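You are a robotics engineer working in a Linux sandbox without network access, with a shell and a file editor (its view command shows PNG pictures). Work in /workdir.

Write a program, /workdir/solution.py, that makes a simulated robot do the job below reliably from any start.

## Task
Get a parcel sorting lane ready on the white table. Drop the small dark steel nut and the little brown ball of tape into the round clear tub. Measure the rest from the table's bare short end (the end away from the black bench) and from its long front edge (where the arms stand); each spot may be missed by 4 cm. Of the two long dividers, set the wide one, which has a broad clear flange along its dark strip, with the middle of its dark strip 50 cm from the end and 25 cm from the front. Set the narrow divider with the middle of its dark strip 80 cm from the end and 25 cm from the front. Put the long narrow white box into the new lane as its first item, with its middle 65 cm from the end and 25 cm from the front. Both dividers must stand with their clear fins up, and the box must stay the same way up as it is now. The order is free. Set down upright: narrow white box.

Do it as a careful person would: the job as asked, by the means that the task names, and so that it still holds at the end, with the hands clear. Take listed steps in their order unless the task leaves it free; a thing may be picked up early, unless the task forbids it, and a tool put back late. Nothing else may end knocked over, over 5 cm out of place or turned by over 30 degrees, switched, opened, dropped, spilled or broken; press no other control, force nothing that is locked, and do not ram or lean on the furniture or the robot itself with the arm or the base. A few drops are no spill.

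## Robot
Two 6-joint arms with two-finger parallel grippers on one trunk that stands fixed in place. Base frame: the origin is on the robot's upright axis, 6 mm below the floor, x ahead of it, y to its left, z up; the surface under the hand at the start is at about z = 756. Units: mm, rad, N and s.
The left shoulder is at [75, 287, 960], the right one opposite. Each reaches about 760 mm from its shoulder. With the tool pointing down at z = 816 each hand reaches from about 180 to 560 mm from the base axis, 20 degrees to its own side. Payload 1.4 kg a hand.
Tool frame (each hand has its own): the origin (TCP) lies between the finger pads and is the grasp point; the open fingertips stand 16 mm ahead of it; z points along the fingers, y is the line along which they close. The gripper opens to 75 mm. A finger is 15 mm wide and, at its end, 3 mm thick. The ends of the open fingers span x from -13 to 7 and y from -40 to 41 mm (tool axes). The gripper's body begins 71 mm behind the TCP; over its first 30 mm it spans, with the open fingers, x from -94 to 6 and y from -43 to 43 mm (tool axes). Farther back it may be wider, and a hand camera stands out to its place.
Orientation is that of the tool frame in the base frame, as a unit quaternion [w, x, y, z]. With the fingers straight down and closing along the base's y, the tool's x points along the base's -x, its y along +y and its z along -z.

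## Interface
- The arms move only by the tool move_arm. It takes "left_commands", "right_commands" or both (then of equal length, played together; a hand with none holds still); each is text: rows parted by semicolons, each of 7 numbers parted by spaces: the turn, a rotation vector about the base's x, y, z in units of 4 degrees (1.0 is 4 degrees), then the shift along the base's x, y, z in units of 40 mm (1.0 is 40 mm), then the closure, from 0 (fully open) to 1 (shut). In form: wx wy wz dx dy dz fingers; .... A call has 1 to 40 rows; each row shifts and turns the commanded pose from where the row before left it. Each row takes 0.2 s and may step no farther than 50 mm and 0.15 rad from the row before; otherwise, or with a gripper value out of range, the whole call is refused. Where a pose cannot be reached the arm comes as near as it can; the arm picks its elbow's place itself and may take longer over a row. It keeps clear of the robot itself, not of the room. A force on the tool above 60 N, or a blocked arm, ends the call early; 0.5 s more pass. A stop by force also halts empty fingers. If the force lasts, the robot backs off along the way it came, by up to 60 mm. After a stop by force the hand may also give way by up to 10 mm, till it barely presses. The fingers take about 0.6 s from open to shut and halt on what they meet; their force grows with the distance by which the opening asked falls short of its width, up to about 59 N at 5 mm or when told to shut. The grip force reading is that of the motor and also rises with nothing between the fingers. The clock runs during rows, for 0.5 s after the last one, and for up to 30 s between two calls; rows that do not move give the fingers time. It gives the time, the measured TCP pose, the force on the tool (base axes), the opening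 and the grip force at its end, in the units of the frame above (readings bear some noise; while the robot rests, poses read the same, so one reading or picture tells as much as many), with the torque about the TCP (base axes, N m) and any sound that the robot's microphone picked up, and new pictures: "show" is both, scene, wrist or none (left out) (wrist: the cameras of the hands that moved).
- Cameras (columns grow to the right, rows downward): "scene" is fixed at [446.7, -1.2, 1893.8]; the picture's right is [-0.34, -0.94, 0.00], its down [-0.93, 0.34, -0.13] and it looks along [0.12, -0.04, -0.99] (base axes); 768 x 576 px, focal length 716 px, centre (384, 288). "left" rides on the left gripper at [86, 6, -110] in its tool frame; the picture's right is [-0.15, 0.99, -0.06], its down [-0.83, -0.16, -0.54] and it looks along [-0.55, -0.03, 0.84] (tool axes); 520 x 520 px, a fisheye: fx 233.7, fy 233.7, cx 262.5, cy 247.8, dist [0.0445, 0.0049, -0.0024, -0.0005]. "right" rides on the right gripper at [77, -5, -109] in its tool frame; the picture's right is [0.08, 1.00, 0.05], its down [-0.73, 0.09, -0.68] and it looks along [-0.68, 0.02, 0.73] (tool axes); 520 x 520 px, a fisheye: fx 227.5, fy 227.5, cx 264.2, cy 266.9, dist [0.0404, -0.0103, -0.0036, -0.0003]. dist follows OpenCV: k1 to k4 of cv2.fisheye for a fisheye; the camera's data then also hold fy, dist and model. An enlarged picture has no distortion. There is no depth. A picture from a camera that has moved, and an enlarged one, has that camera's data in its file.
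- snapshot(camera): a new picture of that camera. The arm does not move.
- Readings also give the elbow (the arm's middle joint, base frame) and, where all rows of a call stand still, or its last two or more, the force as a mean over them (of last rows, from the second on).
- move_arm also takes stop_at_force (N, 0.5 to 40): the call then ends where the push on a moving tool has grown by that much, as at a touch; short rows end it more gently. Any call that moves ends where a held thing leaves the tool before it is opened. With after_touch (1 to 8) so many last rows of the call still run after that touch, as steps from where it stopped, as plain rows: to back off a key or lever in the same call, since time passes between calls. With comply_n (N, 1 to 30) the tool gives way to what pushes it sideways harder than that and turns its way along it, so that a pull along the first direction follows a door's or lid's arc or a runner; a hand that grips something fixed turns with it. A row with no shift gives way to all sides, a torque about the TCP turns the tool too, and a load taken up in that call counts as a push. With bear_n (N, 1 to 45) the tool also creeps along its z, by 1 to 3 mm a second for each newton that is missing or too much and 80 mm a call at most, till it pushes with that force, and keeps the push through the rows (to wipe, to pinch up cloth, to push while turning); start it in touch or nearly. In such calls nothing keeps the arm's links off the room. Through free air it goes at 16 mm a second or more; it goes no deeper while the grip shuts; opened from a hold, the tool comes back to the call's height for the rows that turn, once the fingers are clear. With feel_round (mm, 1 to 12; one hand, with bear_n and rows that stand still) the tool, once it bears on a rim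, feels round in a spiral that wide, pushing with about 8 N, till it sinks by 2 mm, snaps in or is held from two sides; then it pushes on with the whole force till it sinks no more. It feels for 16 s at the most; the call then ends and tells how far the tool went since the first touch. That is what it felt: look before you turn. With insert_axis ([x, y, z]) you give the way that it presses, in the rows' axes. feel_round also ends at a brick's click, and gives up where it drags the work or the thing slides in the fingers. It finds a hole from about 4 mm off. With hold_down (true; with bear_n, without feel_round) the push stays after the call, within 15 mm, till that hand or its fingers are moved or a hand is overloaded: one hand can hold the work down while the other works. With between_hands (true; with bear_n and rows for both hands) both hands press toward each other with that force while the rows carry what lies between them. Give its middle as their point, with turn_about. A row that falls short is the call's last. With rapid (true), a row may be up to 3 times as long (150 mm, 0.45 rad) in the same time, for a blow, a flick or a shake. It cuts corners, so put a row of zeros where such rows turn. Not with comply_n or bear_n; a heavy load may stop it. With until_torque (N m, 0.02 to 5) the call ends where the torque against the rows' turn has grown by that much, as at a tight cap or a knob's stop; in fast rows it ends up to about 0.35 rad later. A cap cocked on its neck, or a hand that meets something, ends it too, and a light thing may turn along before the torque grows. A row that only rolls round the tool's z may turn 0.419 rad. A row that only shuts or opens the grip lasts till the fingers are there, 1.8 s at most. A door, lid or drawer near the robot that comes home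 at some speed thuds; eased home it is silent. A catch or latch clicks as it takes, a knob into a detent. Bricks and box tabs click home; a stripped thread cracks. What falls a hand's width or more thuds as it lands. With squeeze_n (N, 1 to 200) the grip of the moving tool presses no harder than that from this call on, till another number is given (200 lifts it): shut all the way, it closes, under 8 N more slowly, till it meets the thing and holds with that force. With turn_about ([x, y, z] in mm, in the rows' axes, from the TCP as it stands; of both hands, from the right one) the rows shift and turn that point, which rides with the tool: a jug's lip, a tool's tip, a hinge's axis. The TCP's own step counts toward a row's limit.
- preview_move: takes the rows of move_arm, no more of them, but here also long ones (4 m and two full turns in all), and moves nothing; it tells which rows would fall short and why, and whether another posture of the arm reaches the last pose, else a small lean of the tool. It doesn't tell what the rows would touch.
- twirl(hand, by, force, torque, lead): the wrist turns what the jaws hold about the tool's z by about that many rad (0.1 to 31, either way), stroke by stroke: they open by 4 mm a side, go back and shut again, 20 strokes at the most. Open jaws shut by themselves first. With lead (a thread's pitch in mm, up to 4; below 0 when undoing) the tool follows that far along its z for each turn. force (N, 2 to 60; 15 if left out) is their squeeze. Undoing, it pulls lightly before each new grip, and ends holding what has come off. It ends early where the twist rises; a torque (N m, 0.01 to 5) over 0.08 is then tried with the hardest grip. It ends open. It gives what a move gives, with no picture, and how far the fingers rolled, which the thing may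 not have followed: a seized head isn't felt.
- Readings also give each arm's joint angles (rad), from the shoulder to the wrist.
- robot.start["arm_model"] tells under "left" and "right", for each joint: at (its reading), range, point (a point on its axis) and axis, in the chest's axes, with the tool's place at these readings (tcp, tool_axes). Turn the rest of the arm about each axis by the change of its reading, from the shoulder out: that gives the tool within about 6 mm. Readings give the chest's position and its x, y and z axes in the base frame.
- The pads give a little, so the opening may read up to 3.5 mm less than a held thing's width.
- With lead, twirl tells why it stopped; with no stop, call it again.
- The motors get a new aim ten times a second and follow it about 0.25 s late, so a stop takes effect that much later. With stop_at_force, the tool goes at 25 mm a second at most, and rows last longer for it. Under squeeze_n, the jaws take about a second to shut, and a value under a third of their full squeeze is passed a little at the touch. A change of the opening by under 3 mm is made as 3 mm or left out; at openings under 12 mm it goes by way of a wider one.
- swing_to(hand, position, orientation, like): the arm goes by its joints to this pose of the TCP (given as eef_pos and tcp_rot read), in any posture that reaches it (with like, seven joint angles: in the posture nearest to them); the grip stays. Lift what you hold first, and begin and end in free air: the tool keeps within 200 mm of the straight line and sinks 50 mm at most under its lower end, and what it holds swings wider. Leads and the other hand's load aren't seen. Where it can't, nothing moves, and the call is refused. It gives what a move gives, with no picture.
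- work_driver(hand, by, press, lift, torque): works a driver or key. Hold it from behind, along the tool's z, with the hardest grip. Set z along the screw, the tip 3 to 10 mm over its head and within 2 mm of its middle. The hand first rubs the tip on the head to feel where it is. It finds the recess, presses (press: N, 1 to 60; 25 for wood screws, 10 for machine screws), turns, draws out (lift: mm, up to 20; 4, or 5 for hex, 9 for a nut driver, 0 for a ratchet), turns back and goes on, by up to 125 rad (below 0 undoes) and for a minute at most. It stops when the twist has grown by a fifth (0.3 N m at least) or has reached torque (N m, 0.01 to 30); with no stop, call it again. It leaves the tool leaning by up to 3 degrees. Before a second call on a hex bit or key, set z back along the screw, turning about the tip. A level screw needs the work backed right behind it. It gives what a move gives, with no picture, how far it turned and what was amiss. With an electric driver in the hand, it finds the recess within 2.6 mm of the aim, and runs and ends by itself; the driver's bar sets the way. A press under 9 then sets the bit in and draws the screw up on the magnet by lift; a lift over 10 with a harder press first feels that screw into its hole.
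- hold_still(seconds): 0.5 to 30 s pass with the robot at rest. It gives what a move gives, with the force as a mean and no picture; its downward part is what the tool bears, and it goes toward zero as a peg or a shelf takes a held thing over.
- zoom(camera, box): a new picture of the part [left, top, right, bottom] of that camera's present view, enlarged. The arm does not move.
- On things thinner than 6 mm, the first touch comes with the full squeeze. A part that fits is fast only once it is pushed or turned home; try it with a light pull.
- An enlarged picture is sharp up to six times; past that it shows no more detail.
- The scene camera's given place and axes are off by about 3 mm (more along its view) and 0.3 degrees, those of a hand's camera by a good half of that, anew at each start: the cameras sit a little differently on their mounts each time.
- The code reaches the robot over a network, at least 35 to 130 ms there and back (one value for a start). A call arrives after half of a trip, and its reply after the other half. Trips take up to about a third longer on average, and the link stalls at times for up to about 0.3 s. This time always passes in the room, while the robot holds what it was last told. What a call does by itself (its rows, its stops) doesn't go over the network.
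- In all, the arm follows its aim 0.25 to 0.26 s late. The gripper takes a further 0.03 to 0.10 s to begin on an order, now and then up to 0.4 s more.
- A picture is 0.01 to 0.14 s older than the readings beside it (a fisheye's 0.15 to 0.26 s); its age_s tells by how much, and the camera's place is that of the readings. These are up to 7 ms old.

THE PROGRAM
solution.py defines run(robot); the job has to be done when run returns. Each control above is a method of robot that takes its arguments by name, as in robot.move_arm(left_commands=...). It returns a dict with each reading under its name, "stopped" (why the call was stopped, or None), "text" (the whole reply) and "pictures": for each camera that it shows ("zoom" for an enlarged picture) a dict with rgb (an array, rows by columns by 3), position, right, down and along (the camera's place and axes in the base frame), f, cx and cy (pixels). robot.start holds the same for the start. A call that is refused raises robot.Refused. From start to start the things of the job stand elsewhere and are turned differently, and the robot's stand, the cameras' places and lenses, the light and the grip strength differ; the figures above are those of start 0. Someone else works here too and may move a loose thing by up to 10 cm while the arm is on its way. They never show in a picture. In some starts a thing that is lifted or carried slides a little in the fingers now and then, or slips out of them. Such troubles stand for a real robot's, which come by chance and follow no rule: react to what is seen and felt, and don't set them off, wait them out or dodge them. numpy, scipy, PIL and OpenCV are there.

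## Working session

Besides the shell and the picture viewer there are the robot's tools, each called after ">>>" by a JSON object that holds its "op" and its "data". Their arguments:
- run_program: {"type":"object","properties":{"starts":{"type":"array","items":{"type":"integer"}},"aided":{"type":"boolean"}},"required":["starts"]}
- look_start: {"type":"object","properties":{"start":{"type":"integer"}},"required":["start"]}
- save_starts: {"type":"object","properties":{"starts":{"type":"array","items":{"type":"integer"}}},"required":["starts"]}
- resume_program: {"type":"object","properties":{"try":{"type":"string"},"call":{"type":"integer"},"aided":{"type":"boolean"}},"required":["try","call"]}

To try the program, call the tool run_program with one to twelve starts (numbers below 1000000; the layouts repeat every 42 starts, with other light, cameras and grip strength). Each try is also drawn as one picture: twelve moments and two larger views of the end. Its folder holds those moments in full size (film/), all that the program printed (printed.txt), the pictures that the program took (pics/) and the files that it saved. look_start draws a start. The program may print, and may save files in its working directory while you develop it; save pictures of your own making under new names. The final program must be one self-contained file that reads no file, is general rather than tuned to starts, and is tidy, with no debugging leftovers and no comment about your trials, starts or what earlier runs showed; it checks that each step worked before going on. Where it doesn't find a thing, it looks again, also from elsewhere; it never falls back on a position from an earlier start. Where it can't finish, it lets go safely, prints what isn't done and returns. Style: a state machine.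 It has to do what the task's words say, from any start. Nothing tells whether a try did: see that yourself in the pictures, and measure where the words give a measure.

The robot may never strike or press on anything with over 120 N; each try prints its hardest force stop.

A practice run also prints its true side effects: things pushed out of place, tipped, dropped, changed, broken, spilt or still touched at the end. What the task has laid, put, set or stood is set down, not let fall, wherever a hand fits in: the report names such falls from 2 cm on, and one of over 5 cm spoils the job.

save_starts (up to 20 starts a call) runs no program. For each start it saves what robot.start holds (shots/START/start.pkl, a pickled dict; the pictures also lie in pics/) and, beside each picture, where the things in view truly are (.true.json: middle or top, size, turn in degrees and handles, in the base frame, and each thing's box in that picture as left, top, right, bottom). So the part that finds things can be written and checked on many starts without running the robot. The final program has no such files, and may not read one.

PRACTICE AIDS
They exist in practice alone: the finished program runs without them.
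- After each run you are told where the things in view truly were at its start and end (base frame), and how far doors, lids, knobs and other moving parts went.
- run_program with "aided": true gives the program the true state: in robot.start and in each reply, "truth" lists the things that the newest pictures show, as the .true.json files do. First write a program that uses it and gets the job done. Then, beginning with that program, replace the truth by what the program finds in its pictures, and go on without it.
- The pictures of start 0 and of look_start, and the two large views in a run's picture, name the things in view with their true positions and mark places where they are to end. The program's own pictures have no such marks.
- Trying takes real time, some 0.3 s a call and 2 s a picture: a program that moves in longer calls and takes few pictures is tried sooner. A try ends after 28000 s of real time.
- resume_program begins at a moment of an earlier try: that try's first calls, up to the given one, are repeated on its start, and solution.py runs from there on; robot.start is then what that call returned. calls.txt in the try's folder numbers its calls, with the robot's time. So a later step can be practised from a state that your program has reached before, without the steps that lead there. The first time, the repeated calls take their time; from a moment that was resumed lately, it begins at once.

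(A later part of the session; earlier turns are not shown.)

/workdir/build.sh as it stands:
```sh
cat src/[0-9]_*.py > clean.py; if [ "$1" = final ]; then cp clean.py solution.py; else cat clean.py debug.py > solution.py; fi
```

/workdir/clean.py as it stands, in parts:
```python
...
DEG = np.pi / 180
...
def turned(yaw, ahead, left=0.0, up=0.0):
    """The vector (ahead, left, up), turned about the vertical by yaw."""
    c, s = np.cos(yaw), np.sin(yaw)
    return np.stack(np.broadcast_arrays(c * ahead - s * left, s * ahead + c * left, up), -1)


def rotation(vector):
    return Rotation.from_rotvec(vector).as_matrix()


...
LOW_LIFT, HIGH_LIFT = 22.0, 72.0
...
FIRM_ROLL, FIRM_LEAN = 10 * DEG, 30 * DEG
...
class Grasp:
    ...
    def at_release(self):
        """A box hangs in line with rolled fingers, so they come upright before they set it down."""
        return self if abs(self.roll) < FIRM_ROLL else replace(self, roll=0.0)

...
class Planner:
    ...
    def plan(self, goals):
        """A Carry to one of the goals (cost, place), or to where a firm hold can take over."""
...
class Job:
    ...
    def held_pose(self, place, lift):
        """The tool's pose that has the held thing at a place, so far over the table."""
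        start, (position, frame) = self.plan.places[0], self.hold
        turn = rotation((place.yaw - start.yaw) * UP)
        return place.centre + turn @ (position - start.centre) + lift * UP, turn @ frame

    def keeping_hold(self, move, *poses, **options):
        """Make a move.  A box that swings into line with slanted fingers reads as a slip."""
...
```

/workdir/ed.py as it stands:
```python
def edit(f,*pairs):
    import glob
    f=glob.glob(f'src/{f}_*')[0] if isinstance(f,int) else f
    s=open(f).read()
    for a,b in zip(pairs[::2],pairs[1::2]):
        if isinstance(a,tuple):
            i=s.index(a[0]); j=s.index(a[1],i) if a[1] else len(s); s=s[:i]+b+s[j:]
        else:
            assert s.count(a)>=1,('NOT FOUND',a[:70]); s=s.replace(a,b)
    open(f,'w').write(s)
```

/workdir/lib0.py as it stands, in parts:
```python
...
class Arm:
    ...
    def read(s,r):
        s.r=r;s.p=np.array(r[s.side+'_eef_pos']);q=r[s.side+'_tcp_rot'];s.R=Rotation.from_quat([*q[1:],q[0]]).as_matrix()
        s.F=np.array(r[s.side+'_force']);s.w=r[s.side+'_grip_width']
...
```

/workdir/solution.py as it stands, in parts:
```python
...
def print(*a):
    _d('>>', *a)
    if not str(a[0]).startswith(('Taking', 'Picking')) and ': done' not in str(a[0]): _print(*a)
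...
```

```bash
cd /workdir && python - <<'E'
from ed import edit
edit(4,'''        """A box hangs in line with rolled fingers, so they come upright before they set it down."""
        return self if abs(self.roll) < FIRM_ROLL else replace(self, roll=0.0)
''','''        """A box tilts with rolled fingers, so they come nearly upright before they let it go."""
        return replace(self, roll=np.clip(self.roll, -RELEASE_ROLL, RELEASE_ROLL))
''','0 if release is grasp else','0 if release == grasp else',
'''FIRM_ROLL, FIRM_LEAN = 10 * DEG, 30 * DEG
''','''FIRM_ROLL, FIRM_LEAN = 10 * DEG, 30 * DEG
RELEASE_ROLL = 8 * DEG
''')
edit(5,'''        hand, grasp, places, lifts = self.hand, self.plan.grasp, self.plan.places, self.plan.lifts
''','''        hand, places, lifts = self.hand, self.plan.places, self.plan.lifts
''','''        upright = rotation(turned(places[0].yaw + grasp.turn, grasp.at_release().roll - grasp.roll))
        self.hold = self.hold[0], upright @ self.hold[1]
        self.keeping_hold(hand.settle, *self.held_pose(places[-1], lifts[-1]), tries=3, pace=10)
''','''        self.keeping_hold(hand.settle, *poses[-1], tries=3, pace=10)
''','''    def set_down(self):
''','''    def come_upright(self):
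        """Roll the fingers back by small steps, so that the held thing stays close to the table."""
        grasp, places = self.plan.grasp, self.plan.places
        roll = grasp.at_release().roll - grasp.roll
        count = round(abs(roll) / (3.5 * DEG))
        for _ in range(count):
            turn = rotation(turned(places[0].yaw + grasp.turn, roll / count))
            self.hold = self.hold[0], turn @ self.hold[1]
            self.keeping_hold(self.hand.follow, [self.held_pose(places[-1], LOW_LIFT / 2)], pace=10)

    def set_down(self):
        self.come_upright()
''')
E
sh build.sh; awk 'length>100' clean.py | wc -l
```

```text
0
```

>>> {"op": "run_program", "data": {"starts": [84007,217,385,427,322,409]}}

```text
start 84007: the program ran to its end; ended at 392 s after 239 calls; force stops 0; side effects: none; picture: runs/030_start84007/film.png
truly, at the start (base frame, mm): clear tub middle [691.0, -356.0, 783.0], turned 171.0 degrees; tape wad middle [515.0, -139.0, 753.0], turned 147.0 degrees; wide lane divider middle [543.0, 66.0, 767.0], turned -71.0 degrees; third lane top [561.0, -167.0, 743.0], turned -86.0 degrees; narrow white box middle [662.0, 391.0, 786.0], turned 16.0 degrees; second lane edge top [481.0, -32.0, 743.0], turned -86.0 degrees; lane divider middle [587.0, 234.0, 767.0], turned -86.0 degrees; second lane top [580.0, 115.0, 743.0], turned -86.0 degrees
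truly, at the end (base frame, mm): steel nut middle [713.0, -317.0, 754.0], turned -124.0 degrees; clear tub middle [690.0, -356.0, 783.0], turned 171.0 degrees; tape wad middle [692.0, -321.0, 757.0], turned 100.0 degrees; wide lane divider middle [505.0, -170.0, 767.0], turned -85.0 degrees; third lane top [561.0, -167.0, 743.0], turned -86.0 degrees; narrow white box middle [497.0, 0.0, 786.0], turned 94.0 degrees; second lane edge top [481.0, -32.0, 743.0], turned -86.0 degrees; lane divider middle [484.0, 146.0, 767.0], turned -86.0 degrees; second lane top [580.0, 115.0, 743.0], turned -86.0 degrees
wide [507. 250.]0 narro[801. 253.]-0 tub[278. 419.]-4 white[651. 251.]0 tub:['ball of tape', 'steel nut'] [1, 1, 1, 3, 1] cpu 32

start 217: the program ran to its end; ended at 365 s after 223 calls; force stops 0; side effects: none; picture: runs/030_start217/film.png
truly, at the start (base frame, mm): steel nut middle [656.0, -136.0, 746.0], turned -28.0 degrees; clear tub middle [691.0, -356.0, 783.0], turned 171.0 degrees; tape wad middle [513.0, -137.0, 753.0], turned 148.0 degrees; wide lane divider middle [543.0, 66.0, 767.0], turned -71.0 degrees; third lane top [561.0, -167.0, 743.0], turned -86.0 degrees; narrow white box middle [662.0, 392.0, 786.0], turned 16.0 degrees; second lane edge top [481.0, -32.0, 743.0], turned -86.0 degrees; lane divider middle [587.0, 234.0, 767.0], turned -86.0 degrees; second lane top [580.0, 115.0, 743.0], turned -86.0 degrees
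truly, at the end (base frame, mm): steel nut middle [662.0, -359.0, 751.0], turned -64.0 degrees; clear tub middle [691.0, -356.0, 783.0], turned 171.0 degrees; tape wad middle [707.0, -315.0, 756.0], turned 118.0 degrees; wide lane divider middle [507.0, -184.0, 767.0], turned -86.0 degrees; third lane top [561.0, -167.0, 743.0], turned -86.0 degrees; narrow white box middle [498.0, -4.0, 786.0], turned 94.0 degrees; second lane edge top [481.0, -32.0, 743.0], turned -86.0 degrees; lane divider middle [487.0, 134.0, 767.0], turned -86.0 degrees; second lane top [580.0, 115.0, 743.0], turned -86.0 degrees
Looking for the table's bare end
wide [509. 247.]-0 narro[802. 251.]-0 tub[296. 417.]-4 white[660. 250.]180 tub:['ball of tape', 'steel nut'] [1, 1, 1, 2, 1] cpu 30

start 385: the program ran to its end; ended at 359 s after 220 calls; force stops 0; side effects: none; picture: runs/030_start385/film.png
truly, at the start (base frame, mm): steel nut middle [656.0, -136.0, 746.0], turned -28.0 degrees; clear tub middle [691.0, -356.0, 783.0], turned 171.0 degrees; tape wad middle [516.0, -140.0, 754.0], turned 147.0 degrees; wide lane divider middle [543.0, 66.0, 767.0], turned -71.0 degrees; third lane top [561.0, -167.0, 743.0], turned -86.0 degrees; narrow white box middle [662.0, 391.0, 786.0], turned 16.0 degrees; second lane edge top [481.0, -32.0, 743.0], turned -86.0 degrees; lane divider middle [587.0, 234.0, 767.0], turned -86.0 degrees; second lane top [580.0, 115.0, 743.0], turned -86.0 degrees
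truly, at the end (base frame, mm): steel nut middle [673.0, -359.0, 751.0], turned -65.0 degrees; clear tub middle [691.0, -356.0, 783.0], turned 171.0 degrees; tape wad middle [662.0, -368.0, 756.0], turned 124.0 degrees; wide lane divider middle [505.0, -169.0, 767.0], turned -86.0 degrees; third lane top [561.0, -167.0, 743.0], turned -86.0 degrees; narrow white box middle [499.0, -8.0, 786.0], turned 94.0 degrees; second lane edge top [481.0, -32.0, 743.0], turned -86.0 degrees; lane divider middle [485.0, 151.0, 767.0], turned -86.0 degrees; second lane top [580.0, 115.0, 743.0], turned -86.0 degrees
wide [507. 247.]-0 narro[803. 251.]-0 white[641. 252.]180 tub[277. 418.]-5 tub:['ball of tape', 'steel nut'] [1, 1, 1, 2, 1] cpu 28

start 427: the program ran to its end; ended at 370 s after 235 calls; force stops 0; side effects: none; picture: runs/030_start427/film.png
truly, at the start (base frame, mm): clear tub middle [691.0, -356.0, 783.0], turned 171.0 degrees; tape wad middle [516.0, -140.0, 754.0], turned 147.0 degrees; wide lane divider middle [543.0, 66.0, 767.0], turned -71.0 degrees; third lane top [561.0, -167.0, 743.0], turned -86.0 degrees; narrow white box middle [662.0, 392.0, 786.0], turned 16.0 degrees; second lane edge top [481.0, -32.0, 743.0], turned -86.0 degrees; lane divider middle [587.0, 234.0, 767.0], turned -86.0 degrees; second lane top [580.0, 115.0, 743.0], turned -86.0 degrees
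truly, at the end (base frame, mm): clear tub middle [691.0, -356.0, 783.0], turned 171.0 degrees; tape wad middle [681.0, -341.0, 757.0], turned 124.0 degrees; wide lane divider middle [517.0, -167.0, 767.0], turned -86.0 degrees; third lane top [561.0, -167.0, 743.0], turned -86.0 degrees; narrow white box middle [502.0, -9.0, 786.0], turned 94.0 degrees; second lane edge top [481.0, -32.0, 743.0], turned -86.0 degrees; lane divider middle [501.0, 147.0, 767.0], turned -86.0 degrees; second lane top [580.0, 115.0, 743.0], turned -86.0 degrees
PINCH: the hand's camera does not see the steel nut
wide [509. 259.]-0 narro[799. 267.]-0 white[640. 255.]180 tub[278. 419.]-4 tub:['ball of tape', 'steel nut'] [2, 1, 1, 2, 1] cpu 30

start 322: the program ran to its end; ended at 361 s after 217 calls; force stops 0; side effects: none; picture: runs/030_start322/film.png
truly, at the start (base frame, mm): steel nut middle [468.0, -181.0, 747.0], turned 150.0 degrees; clear tub middle [492.0, -422.0, 781.0], turned 61.0 degrees; tape wad middle [511.0, -177.0, 754.0], turned -169.0 degrees; wide lane divider middle [509.0, 32.0, 767.0], turned -104.0 degrees; third lane top [480.0, -237.0, 744.0], turned -96.0 degrees; narrow white box middle [662.0, 293.0, 784.0], turned 164.0 degrees; second lane edge top [425.0, -90.0, 744.0], turned -96.0 degrees; lane divider middle [586.0, 152.0, 767.0], turned -96.0 degrees; second lane top [549.0, 37.0, 744.0], turned -96.0 degrees
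truly, at the end (base frame, mm): steel nut middle [494.0, -425.0, 751.0], turned 107.0 degrees; clear tub middle [492.0, -422.0, 781.0], turned 61.0 degrees; tape wad middle [486.0, -404.0, 758.0], turned 140.0 degrees; wide lane divider middle [431.0, -229.0, 767.0], turned -96.0 degrees; third lane top [480.0, -237.0, 744.0], turned -96.0 degrees; narrow white box middle [460.0, -51.0, 784.0], turned 84.0 degrees; second lane edge top [425.0, -90.0, 744.0], turned -96.0 degrees; lane divider middle [460.0, 91.0, 767.0], turned -96.0 degrees; second lane top [549.0, 37.0, 744.0], turned -96.0 degrees
wide [503. 253.]-0 narro[799. 248.]0 white[655. 264.]-0 tub[293. 334.]6 tub:['ball of tape', 'steel nut'] [1, 1, 1, 2, 1] cpu 29

start 409: the program ran to its end; ended at 459 s after 287 calls; force stops 0; side effects: none; picture: runs/030_start409/film.png
truly, at the start (base frame, mm): steel nut middle [561.0, -308.0, 743.0], turned 130.0 degrees; clear tub middle [579.0, -421.0, 778.0], turned -7.0 degrees; tape wad middle [455.0, -260.0, 750.0], turned 51.0 degrees; wide lane divider middle [545.0, -85.0, 764.0], turned -85.0 degrees; third lane top [514.0, -295.0, 740.0], turned -95.0 degrees; narrow white box middle [605.0, 262.0, 780.0], turned -170.0 degrees; second lane edge top [458.0, -149.0, 740.0], turned -95.0 degrees; lane divider middle [602.0, 96.0, 764.0], turned -96.0 degrees; second lane top [581.0, -20.0, 740.0], turned -95.0 degrees
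truly, at the end (base frame, mm): steel nut middle [588.0, -401.0, 747.0], turned 117.0 degrees; clear tub middle [579.0, -421.0, 778.0], turned -7.0 degrees; tape wad middle [586.0, -415.0, 754.0], turned 33.0 degrees; wide lane divider middle [465.0, -248.0, 764.0], turned 84.0 degrees; third lane top [514.0, -295.0, 740.0], turned -95.0 degrees; narrow white box middle [474.0, -127.0, 780.0], turned 84.0 degrees; second lane edge top [458.0, -149.0, 740.0], turned -95.0 degrees; lane divider middle [482.0, 16.0, 764.0], turned -96.0 degrees; second lane top [581.0, -20.0, 740.0], turned -95.0 degrees
Looking for the table's bare end
CARRY: the left arm was stopped in row 11 (left hand): the held thing left the tool; the commanded pose is now the measured one
wide [500. 250.]180 narro[794. 241.]-0 tub[366. 380.]5 white[651. 253.]-1 tub:['ball of tape', 'steel nut'] [1, 1, 2, 3, 1] cpu 34
```

```bash
cd /workdir && cat build.sh && sh build.sh final && wc solution.py && python -c "import ast,sys; ast.parse(open('solution.py').read()); print('ok')" && grep -n -i -E "debug|open\(|imwrite|save|truth|pickle|start [0-9]|trial" solution.py
```

```text
cat src/[0-9]_*.py > clean.py; if [ "$1" = final ]; then cp clean.py solution.py; else cat clean.py debug.py > solution.py; fi
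 1811 10052 85176 solution.py
ok
```

```bash
cd /workdir && sed -n 1,520p solution.py
```

```text
"""Get a parcel sorting lane ready.

The job runs as a state machine (class Job).  The scene camera finds the table's
edges and the things on it, a hand's camera guides each grasp, and everything is
surveyed again after each step.  Lengths are in mm, angles in rad, forces in N.
"""
from dataclasses import dataclass, replace
from enum import Enum, auto
from itertools import chain, product

import cv2
import numpy as np
from scipy.ndimage import gaussian_filter1d, grey_closing, maximum_filter1d
from scipy.ndimage import shift as shift_image
from scipy.optimize import least_squares
from scipy.sparse import coo_matrix
from scipy.sparse.csgraph import dijkstra
from scipy.spatial.transform import Rotation

NUT, WAD, TUB = "steel nut", "ball of tape", "tub"
WIDE, NARROW, BOX = "wide divider", "narrow divider", "white box"

# Where the things go: (from the bare end, from the front edge).
SPOTS = {WIDE: (500.0, 250.0), BOX: (650.0, 250.0), NARROW: (800.0, 250.0)}
ALLOWED_MISS = 40.0

# Rough shapes (length, width, height) that the pictures refine.  A divider's
# width is that of its dark strip; its fin and clear flange lie beside that.
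SHAPES = {NUT: (15, 15, 7), WAD: (30, 26, 22), TUB: (148, 148, 76),
          WIDE: (398, 60, 47), NARROW: (398, 52, 47), BOX: (200, 62, 85)}
FLANGE = {WIDE: 56.0, NARROW: 9.0}
FIN_GAP = {WIDE: 8.0, NARROW: 4.0}
STRIP_TOP = 2.0
TUB_TAPER = 0.78
TABLE_DEPTH = 700.0
WORK_LENGTH = 1260.0        # how far from the bare end things are looked for
TABLE_HEIGHT_GUESS = 750.0

# The plate under the shoulders: lowest and highest corner.
PLATE = np.array([[-70.0, -427.0, 818.0], [172.0, 427.0, 872.0]])

UP = np.array([0.0, 0.0, 1.0])
DEG = np.pi / 180


# ---------------------------------------------------------------- geometry

def norm(v):
    return np.linalg.norm(v, axis=-1)


def unit(v):
    return v / (norm(v)[..., None] + 1e-12)


def dot(a, b):
    return (a * b).sum(-1)


def wrap(angle, period=2 * np.pi):
    return (angle + period / 2) % period - period / 2


def turned(yaw, ahead, left=0.0, up=0.0):
    """The vector (ahead, left, up), turned about the vertical by yaw."""
    c, s = np.cos(yaw), np.sin(yaw)
    return np.stack(np.broadcast_arrays(c * ahead - s * left, s * ahead + c * left, up), -1)


def rotation(vector):
    return Rotation.from_rotvec(vector).as_matrix()


def rotation_vector(matrix):
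    return Rotation.from_matrix(matrix).as_rotvec()


def joined(edge_sets):
    return tuple(np.concatenate(part) for part in zip(*edge_sets))


@dataclass
class Table:
    corner: np.ndarray      # on the top, where the front edge meets the bare end
    yaw: float              # from the front edge inward
    depth: float = TABLE_DEPTH
    end_found: bool = False     # till then, the corner is anywhere on the front edge

    def point(self, from_end, from_front, height=0.0):
        return self.corner + turned(self.yaw, from_front, from_end, height)

    def measure(self, point):
        """(from the bare end, from the front edge)"""
        offset = point - self.corner
        return np.stack([offset @ turned(self.yaw, 0, 1), offset @ turned(self.yaw, 1)], -1)

    def middle(self, height=0.0):
        """Of the part that is worked on."""
        from_end = WORK_LENGTH / 2 if self.end_found else self.measure(np.zeros(3))[0]
        return self.point(from_end, 300, height)

    def bears(self, point):
        from_end, from_front = self.measure(point)
        along = 0 < from_end < WORK_LENGTH or not self.end_found
        return along and 10 < from_front < self.depth - 100

    def edges(self):
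        """Its edges before the robot, like Thing.edges."""
        first = self.measure(self.middle())[0] - WORK_LENGTH / 2
        along, inward = first + np.arange(10, WORK_LENGTH, 15.0), np.arange(10, 550, 15.0)
        sides = [(self.point(along, 0), turned(self.yaw, 0 * along, -1)),
                 (self.point(along, self.depth), turned(self.yaw, 0 * along, 1)),
                 (self.point(0, inward), turned(self.yaw, 1, 0 * inward))]
        return joined(sides if self.end_found else sides[:2])


@dataclass
class Thing:
    """A thing that stands on the table.  A divider has its fin on its right."""
    name: str
    centre: np.ndarray      # of its foot
    yaw: float              # of its length
    length: float
    width: float
    height: float
    hollow: bool = False    # only its wall counts as its body

    def point(self, ahead=0.0, left=0.0, up=0.0):
        return self.centre + turned(self.yaw, ahead, left, up)

    def local(self, points):
        """The points as (ahead, left, up) of its centre."""
        return (points - self.centre) @ rotation(self.yaw * UP)

    def moved(self, dx, dy, dz=0.0, turn=0.0):
        return replace(self, centre=self.centre + [dx, dy, dz], yaw=self.yaw + turn)

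    def edges(self):
        """What a camera sees of its outline: points, and tangents with the brighter side left."""
        if self.name == TUB:
            angles = np.arange(0, 360, 6) * DEG
            return (self.centre + turned(angles, self.width / 2, 0, self.height),
                    turned(angles, 0, -1))
        ahead, left, heading = rectangle(self.length, self.width, inset=5.0)
        if self.name == BOX:
            return self.point(ahead, left, self.height), turned(self.yaw + heading, 1)
        if self.name in FLANGE:
            # The fin often lies across the strip's right edge, so that edge counts less.
            kept = (heading > 0) | (np.arange(len(ahead)) % 3 == 0)
            ahead, left, heading = ahead[kept], left[kept], heading[kept]
        return self.point(ahead, left, STRIP_TOP), turned(self.yaw + heading, -1)

    def edges_from(self, eye):
        """Its edges as they show to a camera close by."""
        points, tangents = self.edges()
        if self.name == TUB:
            # Where the wall shows from outside, that side of the rim is the darker one.
            flare = (1 - TUB_TAPER) * self.width / 2 / self.height
            outward = np.cross(UP, tangents) - flare * UP
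            return points, tangents * np.sign(dot(points - eye, outward))[:, None]
        if self.name != BOX:
            return points, tangents
        ahead, left, _ = self.local(eye)
        heights = self.height - np.arange(6, 55, 8.0)
        edge_sets = [(points, tangents)]
        for end, side in product((1, -1), repeat=2):
            end_shows, side_shows = end * ahead > self.length / 2, side * left > self.width / 2
            if end_shows != side_shows:
                corner = self.point(end * self.length / 2, side * self.width / 2, heights)
                edge_sets.append((corner, 0 * corner + UP * end * side * (1 if end_shows else -1)))
        return joined(edge_sets)

    def footprint(self):
        """Points round its foot, as (ahead, left) of its centre."""
        flange = FLANGE.get(self.name, 0.0)
        ahead, left, _ = rectangle(self.length, self.width + flange)
        return ahead, left - flange / 2

    def distance(self, points):
        """How far the points are from its body."""
        ahead, left, up = np.moveaxis(self.local(points), -1, 0)
        if self.name in (TUB, NUT, WAD):
            foot = TUB_TAPER if self.name == TUB else 1.0
            radius = self.length / 2 * np.interp(up, [0, self.height], [foot, 1])
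            beside = np.hypot(ahead, left) - radius
        else:
            flange = FLANGE.get(self.name, 0.0)
            beside = corner_distance(abs(ahead) - self.length / 2,
                                     abs(left + flange / 2) - (self.width + flange) / 2)
        return corner_distance(abs(beside) if self.hollow else beside, up - self.height)


def corner_distance(a, b):
    """Signed distance from the quadrant where both a and b are negative."""
    return np.hypot(np.maximum(a, 0), np.maximum(b, 0)) + np.minimum(np.maximum(a, b), 0)


def rectangle(length, width, inset=0.0):
    """Points anticlockwise round a rectangle: ahead, left, and the heading of their side."""
    corners = np.array([[-1, -1], [1, -1], [1, 1], [-1, 1], [-1, -1]]) * [length / 2, width / 2]
    rows = []
    for side in range(4):
        a, b = corners[side], corners[side + 1]
        margin = unit(b - a) * inset
        points = np.linspace(a + margin, b - margin, 10 if side % 2 else 32)
        rows.append(np.c_[points, np.full(len(points), side * np.pi / 2)])
    return np.vstack(rows).T


# ---------------------------------------------------------------- pictures

# Weights on log(red, green, blue).
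BRIGHT = np.array([1, 1, 1]) / 3
WARM = np.array([0.5, 0.5, -1.0])
ORANGE = np.array([1.0, 0.0, -1.0])
TABLE_TONE = 0.5 * BRIGHT - 1.5 * WARM
CARD_TONE = BRIGHT + 2 * WARM
CLOSE_CARD_TONES = np.column_stack([3 * WARM, BRIGHT])
TONES = {BOX: CARD_TONE, TUB: BRIGHT + WARM}
SHADOW_CONTRAST = 0.32      # a small thing's edge is sharper than this, a shadow's softer


class View:
    """A picture with its camera.  What is hidden or outside it reads as NaN."""

    def __init__(self, picture):
        self.origin = np.array(picture["position"], float)
        self.axes = np.column_stack([picture[key] for key in ("right", "down", "along")])
        self.focal = np.array([picture["f"], picture.get("fy", picture["f"])])
        self.middle = np.array([picture["cx"], picture["cy"]])
        self.fisheye = picture["dist"] if picture.get("model") == "fisheye" else None
        self.log = np.log(picture["rgb"].astype(np.float32) + 8)
        self.hidden = np.zeros(self.log.shape[:2], np.uint8)
        if self.fisheye is not None:
            self.hidden += 1
            cv2.circle(self.hidden, tuple(map(int, self.middle)), int(1.05 * self.focal[0]), 0, -1)

    def project(self, points):
        local = (points - self.origin) @ self.axes
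        aside = norm(local[..., :2]) + 1e-9
        angle = np.minimum(np.arctan2(aside, local[..., 2]), 1.5)
        if self.fisheye is None:
            radius = np.tan(angle)
        else:
            radius = angle * np.polyval([*self.fisheye[::-1], 1], angle ** 2)
        return self.middle + self.focal * local[..., :2] * (radius / aside)[..., None]

    def hide(self, points, margin=0.0):
        """Hide the convex body round these points, grown by a margin."""
        ball = unit(np.array([p for p in product((-1, 0, 1), repeat=3) if any(p)]))
        grown = np.asarray(points)[:, None] + margin * ball
        pixels = self.project(grown.reshape(-1, 3)).round().astype(np.int32)
        cv2.fillConvexPoly(self.hidden, cv2.convexHull(pixels), 1)

    def layer(self, tone, blur=0.6):
        image = cv2.GaussianBlur(self.log @ tone.astype(np.float32), (0, 0), blur)
        image[self.hidden > 0] = np.nan
        return image

    def sample(self, tone, points, blur=0.6):
        return read_pixels(self.layer(tone, blur), self.project(points))


def read_pixels(image, pixels):
    return cv2.remap(image, pixels.astype(np.float32), None, cv2.INTER_LINEAR,
                     borderMode=cv2.BORDER_CONSTANT, borderValue=float("nan"))


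def patch(centre, yaw, length, width, step):
    """A level grid of points round a centre; its rows run along yaw."""
    ahead = np.arange(-length / 2, length / 2 + 0.01, step)
    left = np.arange(-width / 2, width / 2 + 0.01, step)
    return centre + turned(yaw, ahead[None, :], left[:, None])


def smooth(image, size):
    """Gaussian blur that leaves NaN out."""
    known = np.isfinite(image).astype(np.float32)
    total = cv2.GaussianBlur(np.nan_to_num(image), (0, 0), size)
    return total / np.maximum(cv2.GaussianBlur(known, (0, 0), size), 1e-4)


def sharp_rise(values):
    """How much the values step up from row to row; a soft slope, as of a shadow, counts little."""
    def rise(gap):
        return np.roll(values, -gap, 0) - np.roll(values, gap, 0)

    return 1.5 * rise(1) - 0.5 * rise(3)


def edge_normals(view, points, tangents):
    """Where edge points fall in the picture, and the way to their brighter side."""
    pixels = view.project(points)
    along = unit(view.project(points + tangents) - pixels)
    return pixels, np.stack([along[..., 1], -along[..., 0]], -1)


def step_strength(image, difference):
    """Of an image with two tones, the second counts whichever way it steps."""
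    if image.ndim == 2:
        return difference
    return 0.12 * (np.tanh(difference[..., 0] / 0.12) + np.tanh(abs(difference[..., 1]) / 0.12))


def edge_contrast(view, image, edges, gap):
    pixels, normals = edge_normals(view, *edges)
    bright, dark = read_pixels(image, np.stack([pixels + gap * normals, pixels - gap * normals]))
    return step_strength(image, bright - dark)


def best_guesses(view, tone, model, guesses, blur, count=1):
    """The parameter sets whose modelled edges show best in the picture."""
    image = view.layer(tone, blur)
    guesses = np.array(list(guesses), float)
    scores = [np.nansum(np.tanh(edge_contrast(view, image, model(guess), 1.5 * blur) / 0.25))
              for guess in guesses]
    return guesses[np.argsort(scores)[::-1][:count]]


def trace_edges(view, image, edges, reach):
    """The strongest edge within reach (pixels) of each modelled point."""
    pixels, normals = edge_normals(view, *edges)
    offsets = np.arange(-reach - 1, reach + 1.01, 0.25)
    lines = pixels[:, None] + offsets[:, None] * normals[:, None]
    along = normals[:, None, ::-1] * [1, -1]
    profile = np.mean([read_pixels(image, lines + step * along) for step in (-3, 0, 3)], axis=0)
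    rise = step_strength(image, profile[:, 8:] - profile[:, :-8])
    seen = np.isfinite(rise).all(1)
    rise = gaussian_filter1d(np.nan_to_num(rise), 2, mode="nearest")
    peak = rise.argmax(1)
    found = seen & (rise.max(1) > 0.025) & (peak > 0) & (peak < rise.shape[1] - 1)
    return pixels + offsets[peak + 4, None] * normals, normals, seen, found


@dataclass
class Fit:
    values: np.ndarray
    seen: np.ndarray        # per modelled point: in view
    matched: np.ndarray     # per modelled point: on an edge of the picture

    @property
    def support(self):
        return self.matched.sum() / max(self.seen.sum(), 1)


def fit_edges(view, tone, model, start, spread, reaches=(5, 3, 2), blur=0.7):
    """Fit the parameters of model(values) -> edges; spread says how far from zero they may lie."""
    image = view.layer(tone, blur)
    values, spread = np.array(start, float), np.array(spread, float)
    for reach in reaches:
        targets, normals, seen, found = trace_edges(view, image, model(values), reach)

        def misses(x):
            return dot(view.project(model(x)[0]) - targets, normals)

        def residuals(x):
            miss = misses(x)[found]
            return np.r_[miss / np.sqrt(1 + abs(miss) / (0.2 * reach)), x / spread]

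        values = least_squares(residuals, values, x_scale=spread).x
    return Fit(values, seen, found & (abs(misses(values)) < 0.6 * reaches[-1]))


# ---------------------------------------------------------------- finding things

def find_long_edges(view, height):
    """The table, by its front and back edge; or None."""
    step = 3.0
    inward, along = np.arange(0, 1400, step), np.arange(-1100, 1100, 12.0)
    images = view.layer(TABLE_TONE), -view.layer(BRIGHT)
    depth, play = round(TABLE_DEPTH / step), round(40 / step)
    best = (0, 0, 0, 0)
    for yaw in np.arange(-65, 65.1, 0.5) * DEG:
        pixels = view.project(turned(yaw, inward[:, None], along, height))
        front, back = (np.nansum(np.clip(sharp_rise(read_pixels(image, pixels)) / 0.1, -0.5, 1), 1)
                       for image in images)
        near = np.argmax(front + 2 * np.roll(maximum_filter1d(back, 2 * play + 1), -depth)
                         - 1000 * (inward > 600))
        far = near + depth - play + np.argmax(back[near + depth - play:near + depth + play + 1])
        best = max(best, (front[near] + back[far], yaw, inward[near], inward[far]))
    score, yaw, near, far = best
    if score < 30:
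        return None

    def edge(turn, distance, sign):
        return turned(yaw + turn, distance, along, height), turned(yaw + turn, 0 * along, sign)

    turn, far = fit_edges(view, BRIGHT, lambda x: edge(x[0], far + x[1], 1),
                          [0, 0], [0.02, 10]).values + [0, far]
    turn, near = fit_edges(view, TABLE_TONE, lambda x: edge(turn + x[0], near + x[1], -1),
                           [0, 0], [0.001, 10]).values + [turn, near]
    return Table(turned(yaw + turn, near, 0, height), yaw + turn, far - near)


def find_bare_end(view, table, start):
    """Walk along the table from start to where its top ends; the table with its corner there."""
    step = 2.0
    along, inward = np.arange(start, start - 1000, -step), np.arange(15, TABLE_DEPTH - 100, 5.0)
    values = view.sample(BRIGHT, table.point(along[:, None], inward))

    def fall(gap):
        return np.roll(values, gap, 0) - np.roll(values, -gap, 0)

    drop = np.minimum(fall(3), np.fmin(fall(7), fall(14)))[14:-14]
    seen, falling = np.isfinite(drop).sum(1), (drop > 0.08).sum(1)
    rows = np.flatnonzero((falling >= 20) & (falling > 0.7 * seen))
    if not len(rows):
        return None
    rows = rows[rows < rows[0] + 8]
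    end = np.average(along[rows + 14], weights=np.nanmedian(drop[rows], axis=1))
    return replace(table, corner=table.point(end, 0), end_found=True)


def find_rectangles(view, table, tone, shape, slack, contrast, count):
    """The likeliest (centre, yaw) of a level rectangle that is brighter than its surround."""
    length, width, height = shape
    step = 2.5
    points = patch(table.middle(height), table.yaw, 1900, 1900, step)
    image = view.sample(tone, points)
    from_front = table.measure(points)[..., 1]
    image[(from_front < -120) | (from_front > TABLE_DEPTH + 30)] = np.nan
    size = len(image)
    half = [round(width / 2 / step), round(length / 2 / step)]
    found = []
    for turn in np.arange(0, 180, 800 / length):
        matrix = cv2.getRotationMatrix2D(((size - 1) / 2,) * 2, turn, 1)
        level = cv2.warpAffine(image, matrix, (size, size), borderValue=float("nan"))
        sides = []
        for axis, sign in product((0, 1), (1, -1)):
            fall = sign * (np.roll(level, 1, axis) - np.roll(level, -1, axis))
            edge = np.nan_to_num(np.clip(fall / contrast, -0.5, 1), nan=0.3)
            window = (2 * half[1] - 1, 1) if axis == 0 else (1, 2 * half[0] - 1)
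            play = (2 * slack[0] + 1, 1) if axis == 0 else (1, 2 * slack[1] + 1)
            edge = cv2.dilate(cv2.blur(edge, window), np.ones(play, np.uint8))
            sides.append(np.roll(edge, -sign * half[axis], axis))
        score = (sides[0] + sides[1] + 2 * np.minimum(sides[0], sides[1])
                 + 0.7 * (sides[2] + sides[3]))
        for _ in range(3):
            _, value, _, (column, row) = cv2.minMaxLoc(score)
            yaw = table.yaw + turn * DEG
            offset = (np.array([column, row]) - (size - 1) / 2) * step
            found.append((value, points[size // 2, size // 2] + turned(yaw, *offset), yaw))
            cv2.ellipse(score, (column, row), (2 * half[1], half[0]), 0, 0, 360, -9, -1)
    chosen = []
    for _, centre, yaw in sorted(found, key=lambda item: -item[0]):
        if all(abs((centre - other) @ turned(other_yaw, 0, 1)) > 15 or norm(centre - other) > 60
               or abs(wrap(yaw - other_yaw, np.pi)) > 0.3 for other, other_yaw in chosen):
            chosen.append((centre, yaw))
    return [(centre - height * UP, yaw) for centre, yaw in chosen[:count]]


def fit_outline(view, thing, reaches=(4, 2.5, 2)):
    """Fit a thing's place, turn, length and width."""
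    def shaped(x):
        length, width = thing.length + x[3], thing.width + x[4]
        return replace(thing.moved(x[0], x[1], turn=x[2]),
                       length=width if thing.name == TUB else length, width=width)

    sizes = {WIDE: (2, 0.1), NARROW: (2, 0.1), BOX: (15, 8)}.get(thing.name, (1, 8))
    fit = fit_edges(view, TONES.get(thing.name, BRIGHT), lambda x: shaped(x).edges(),
                    np.zeros(5), [15, 15, 0.1, *sizes], reaches)
    return shaped(fit.values), fit


def middle_value(values):
    values = values[np.isfinite(values)]
    return float(np.median(values)) if len(values) else 0.0


def top_tone(view, tone, thing, height):
    """The tone of a thing's top, against that of the table round it."""
    top = patch(thing.point(up=height), thing.yaw, 0.7 * thing.length, 0.6 * thing.width, 4)
    around = patch(thing.centre, thing.yaw, 300, 500, 10)
    return middle_value(view.sample(tone, top)) - middle_value(view.sample(tone, around))


def centre_along(view, strip):
    """The strip, slid to where its sides show; a lamp's glare can hide its ends."""
    step = 2.0
    along = np.arange(-strip.length, strip.length, step)[:, None]
    values = view.sample(BRIGHT, strip.point(along, np.array([-1, 0, 1]) * (strip.width / 2 + 4)))
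    contrast = abs(np.diff(values)).min(1)
    present = grey_closing(np.nan_to_num(np.minimum(contrast / 0.15, 1), nan=1), 9)
    cover = np.convolve(present, np.ones(round(strip.length / step)), "same") * step
    return replace(strip, centre=strip.point(along[np.argmax(cover - 0.3 * abs(along[:, 0])), 0]))


def find_strips(view, table):
    """The dividers' dark strips, two at most."""
    length, width, height = np.mean([SHAPES[WIDE], SHAPES[NARROW]], axis=0)
    strips = []
    for centre, yaw in find_rectangles(view, table, -BRIGHT, (length, width, STRIP_TOP),
                                       (1, 1), 0.25, 8):
        strip, _ = fit_outline(view, Thing("strip", centre, yaw, length, width, height))
        strip, fit = fit_outline(view, centre_along(view, strip))
        darkness = -top_tone(view, BRIGHT, strip, STRIP_TOP)
        if (fit.support > 0.5 and fit.seen.mean() > 0.4 and darkness > 0.2
                and 40 < strip.width < 70 and table.bears(strip.centre)):
            strips.append((fit.matched.mean() + darkness, strip))
    chosen = []
    for _, strip in sorted(strips, key=lambda item: -item[0]):
        if all(other.distance(strip.point(np.linspace(-150, 150, 7))).min() > 5
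               for other in chosen):
            chosen.append(strip)
    return chosen[:2]


def profile_beside(view, strip, gaps, height):
    """The brightness at these distances from a strip's right edge, against that at the last."""
    along = np.linspace(-0.45, 0.45, 60)[:, None] * strip.length
    values = view.sample(BRIGHT, strip.point(along, -strip.width / 2 - gaps, height), blur=0.4)
    return np.array([middle_value(column - values[:, -1]) for column in values.T])


def flange_evidence(view, strip):
    """How much an even grey band, as broad as the wide flange, shows on a strip's right."""
    band = -profile_beside(view, strip, FLANGE[WIDE] + np.array([-26, -19, -12, -5, 6]), STRIP_TOP)
    return band[:-1].min() if band.max() < 0.25 else 0.0
```

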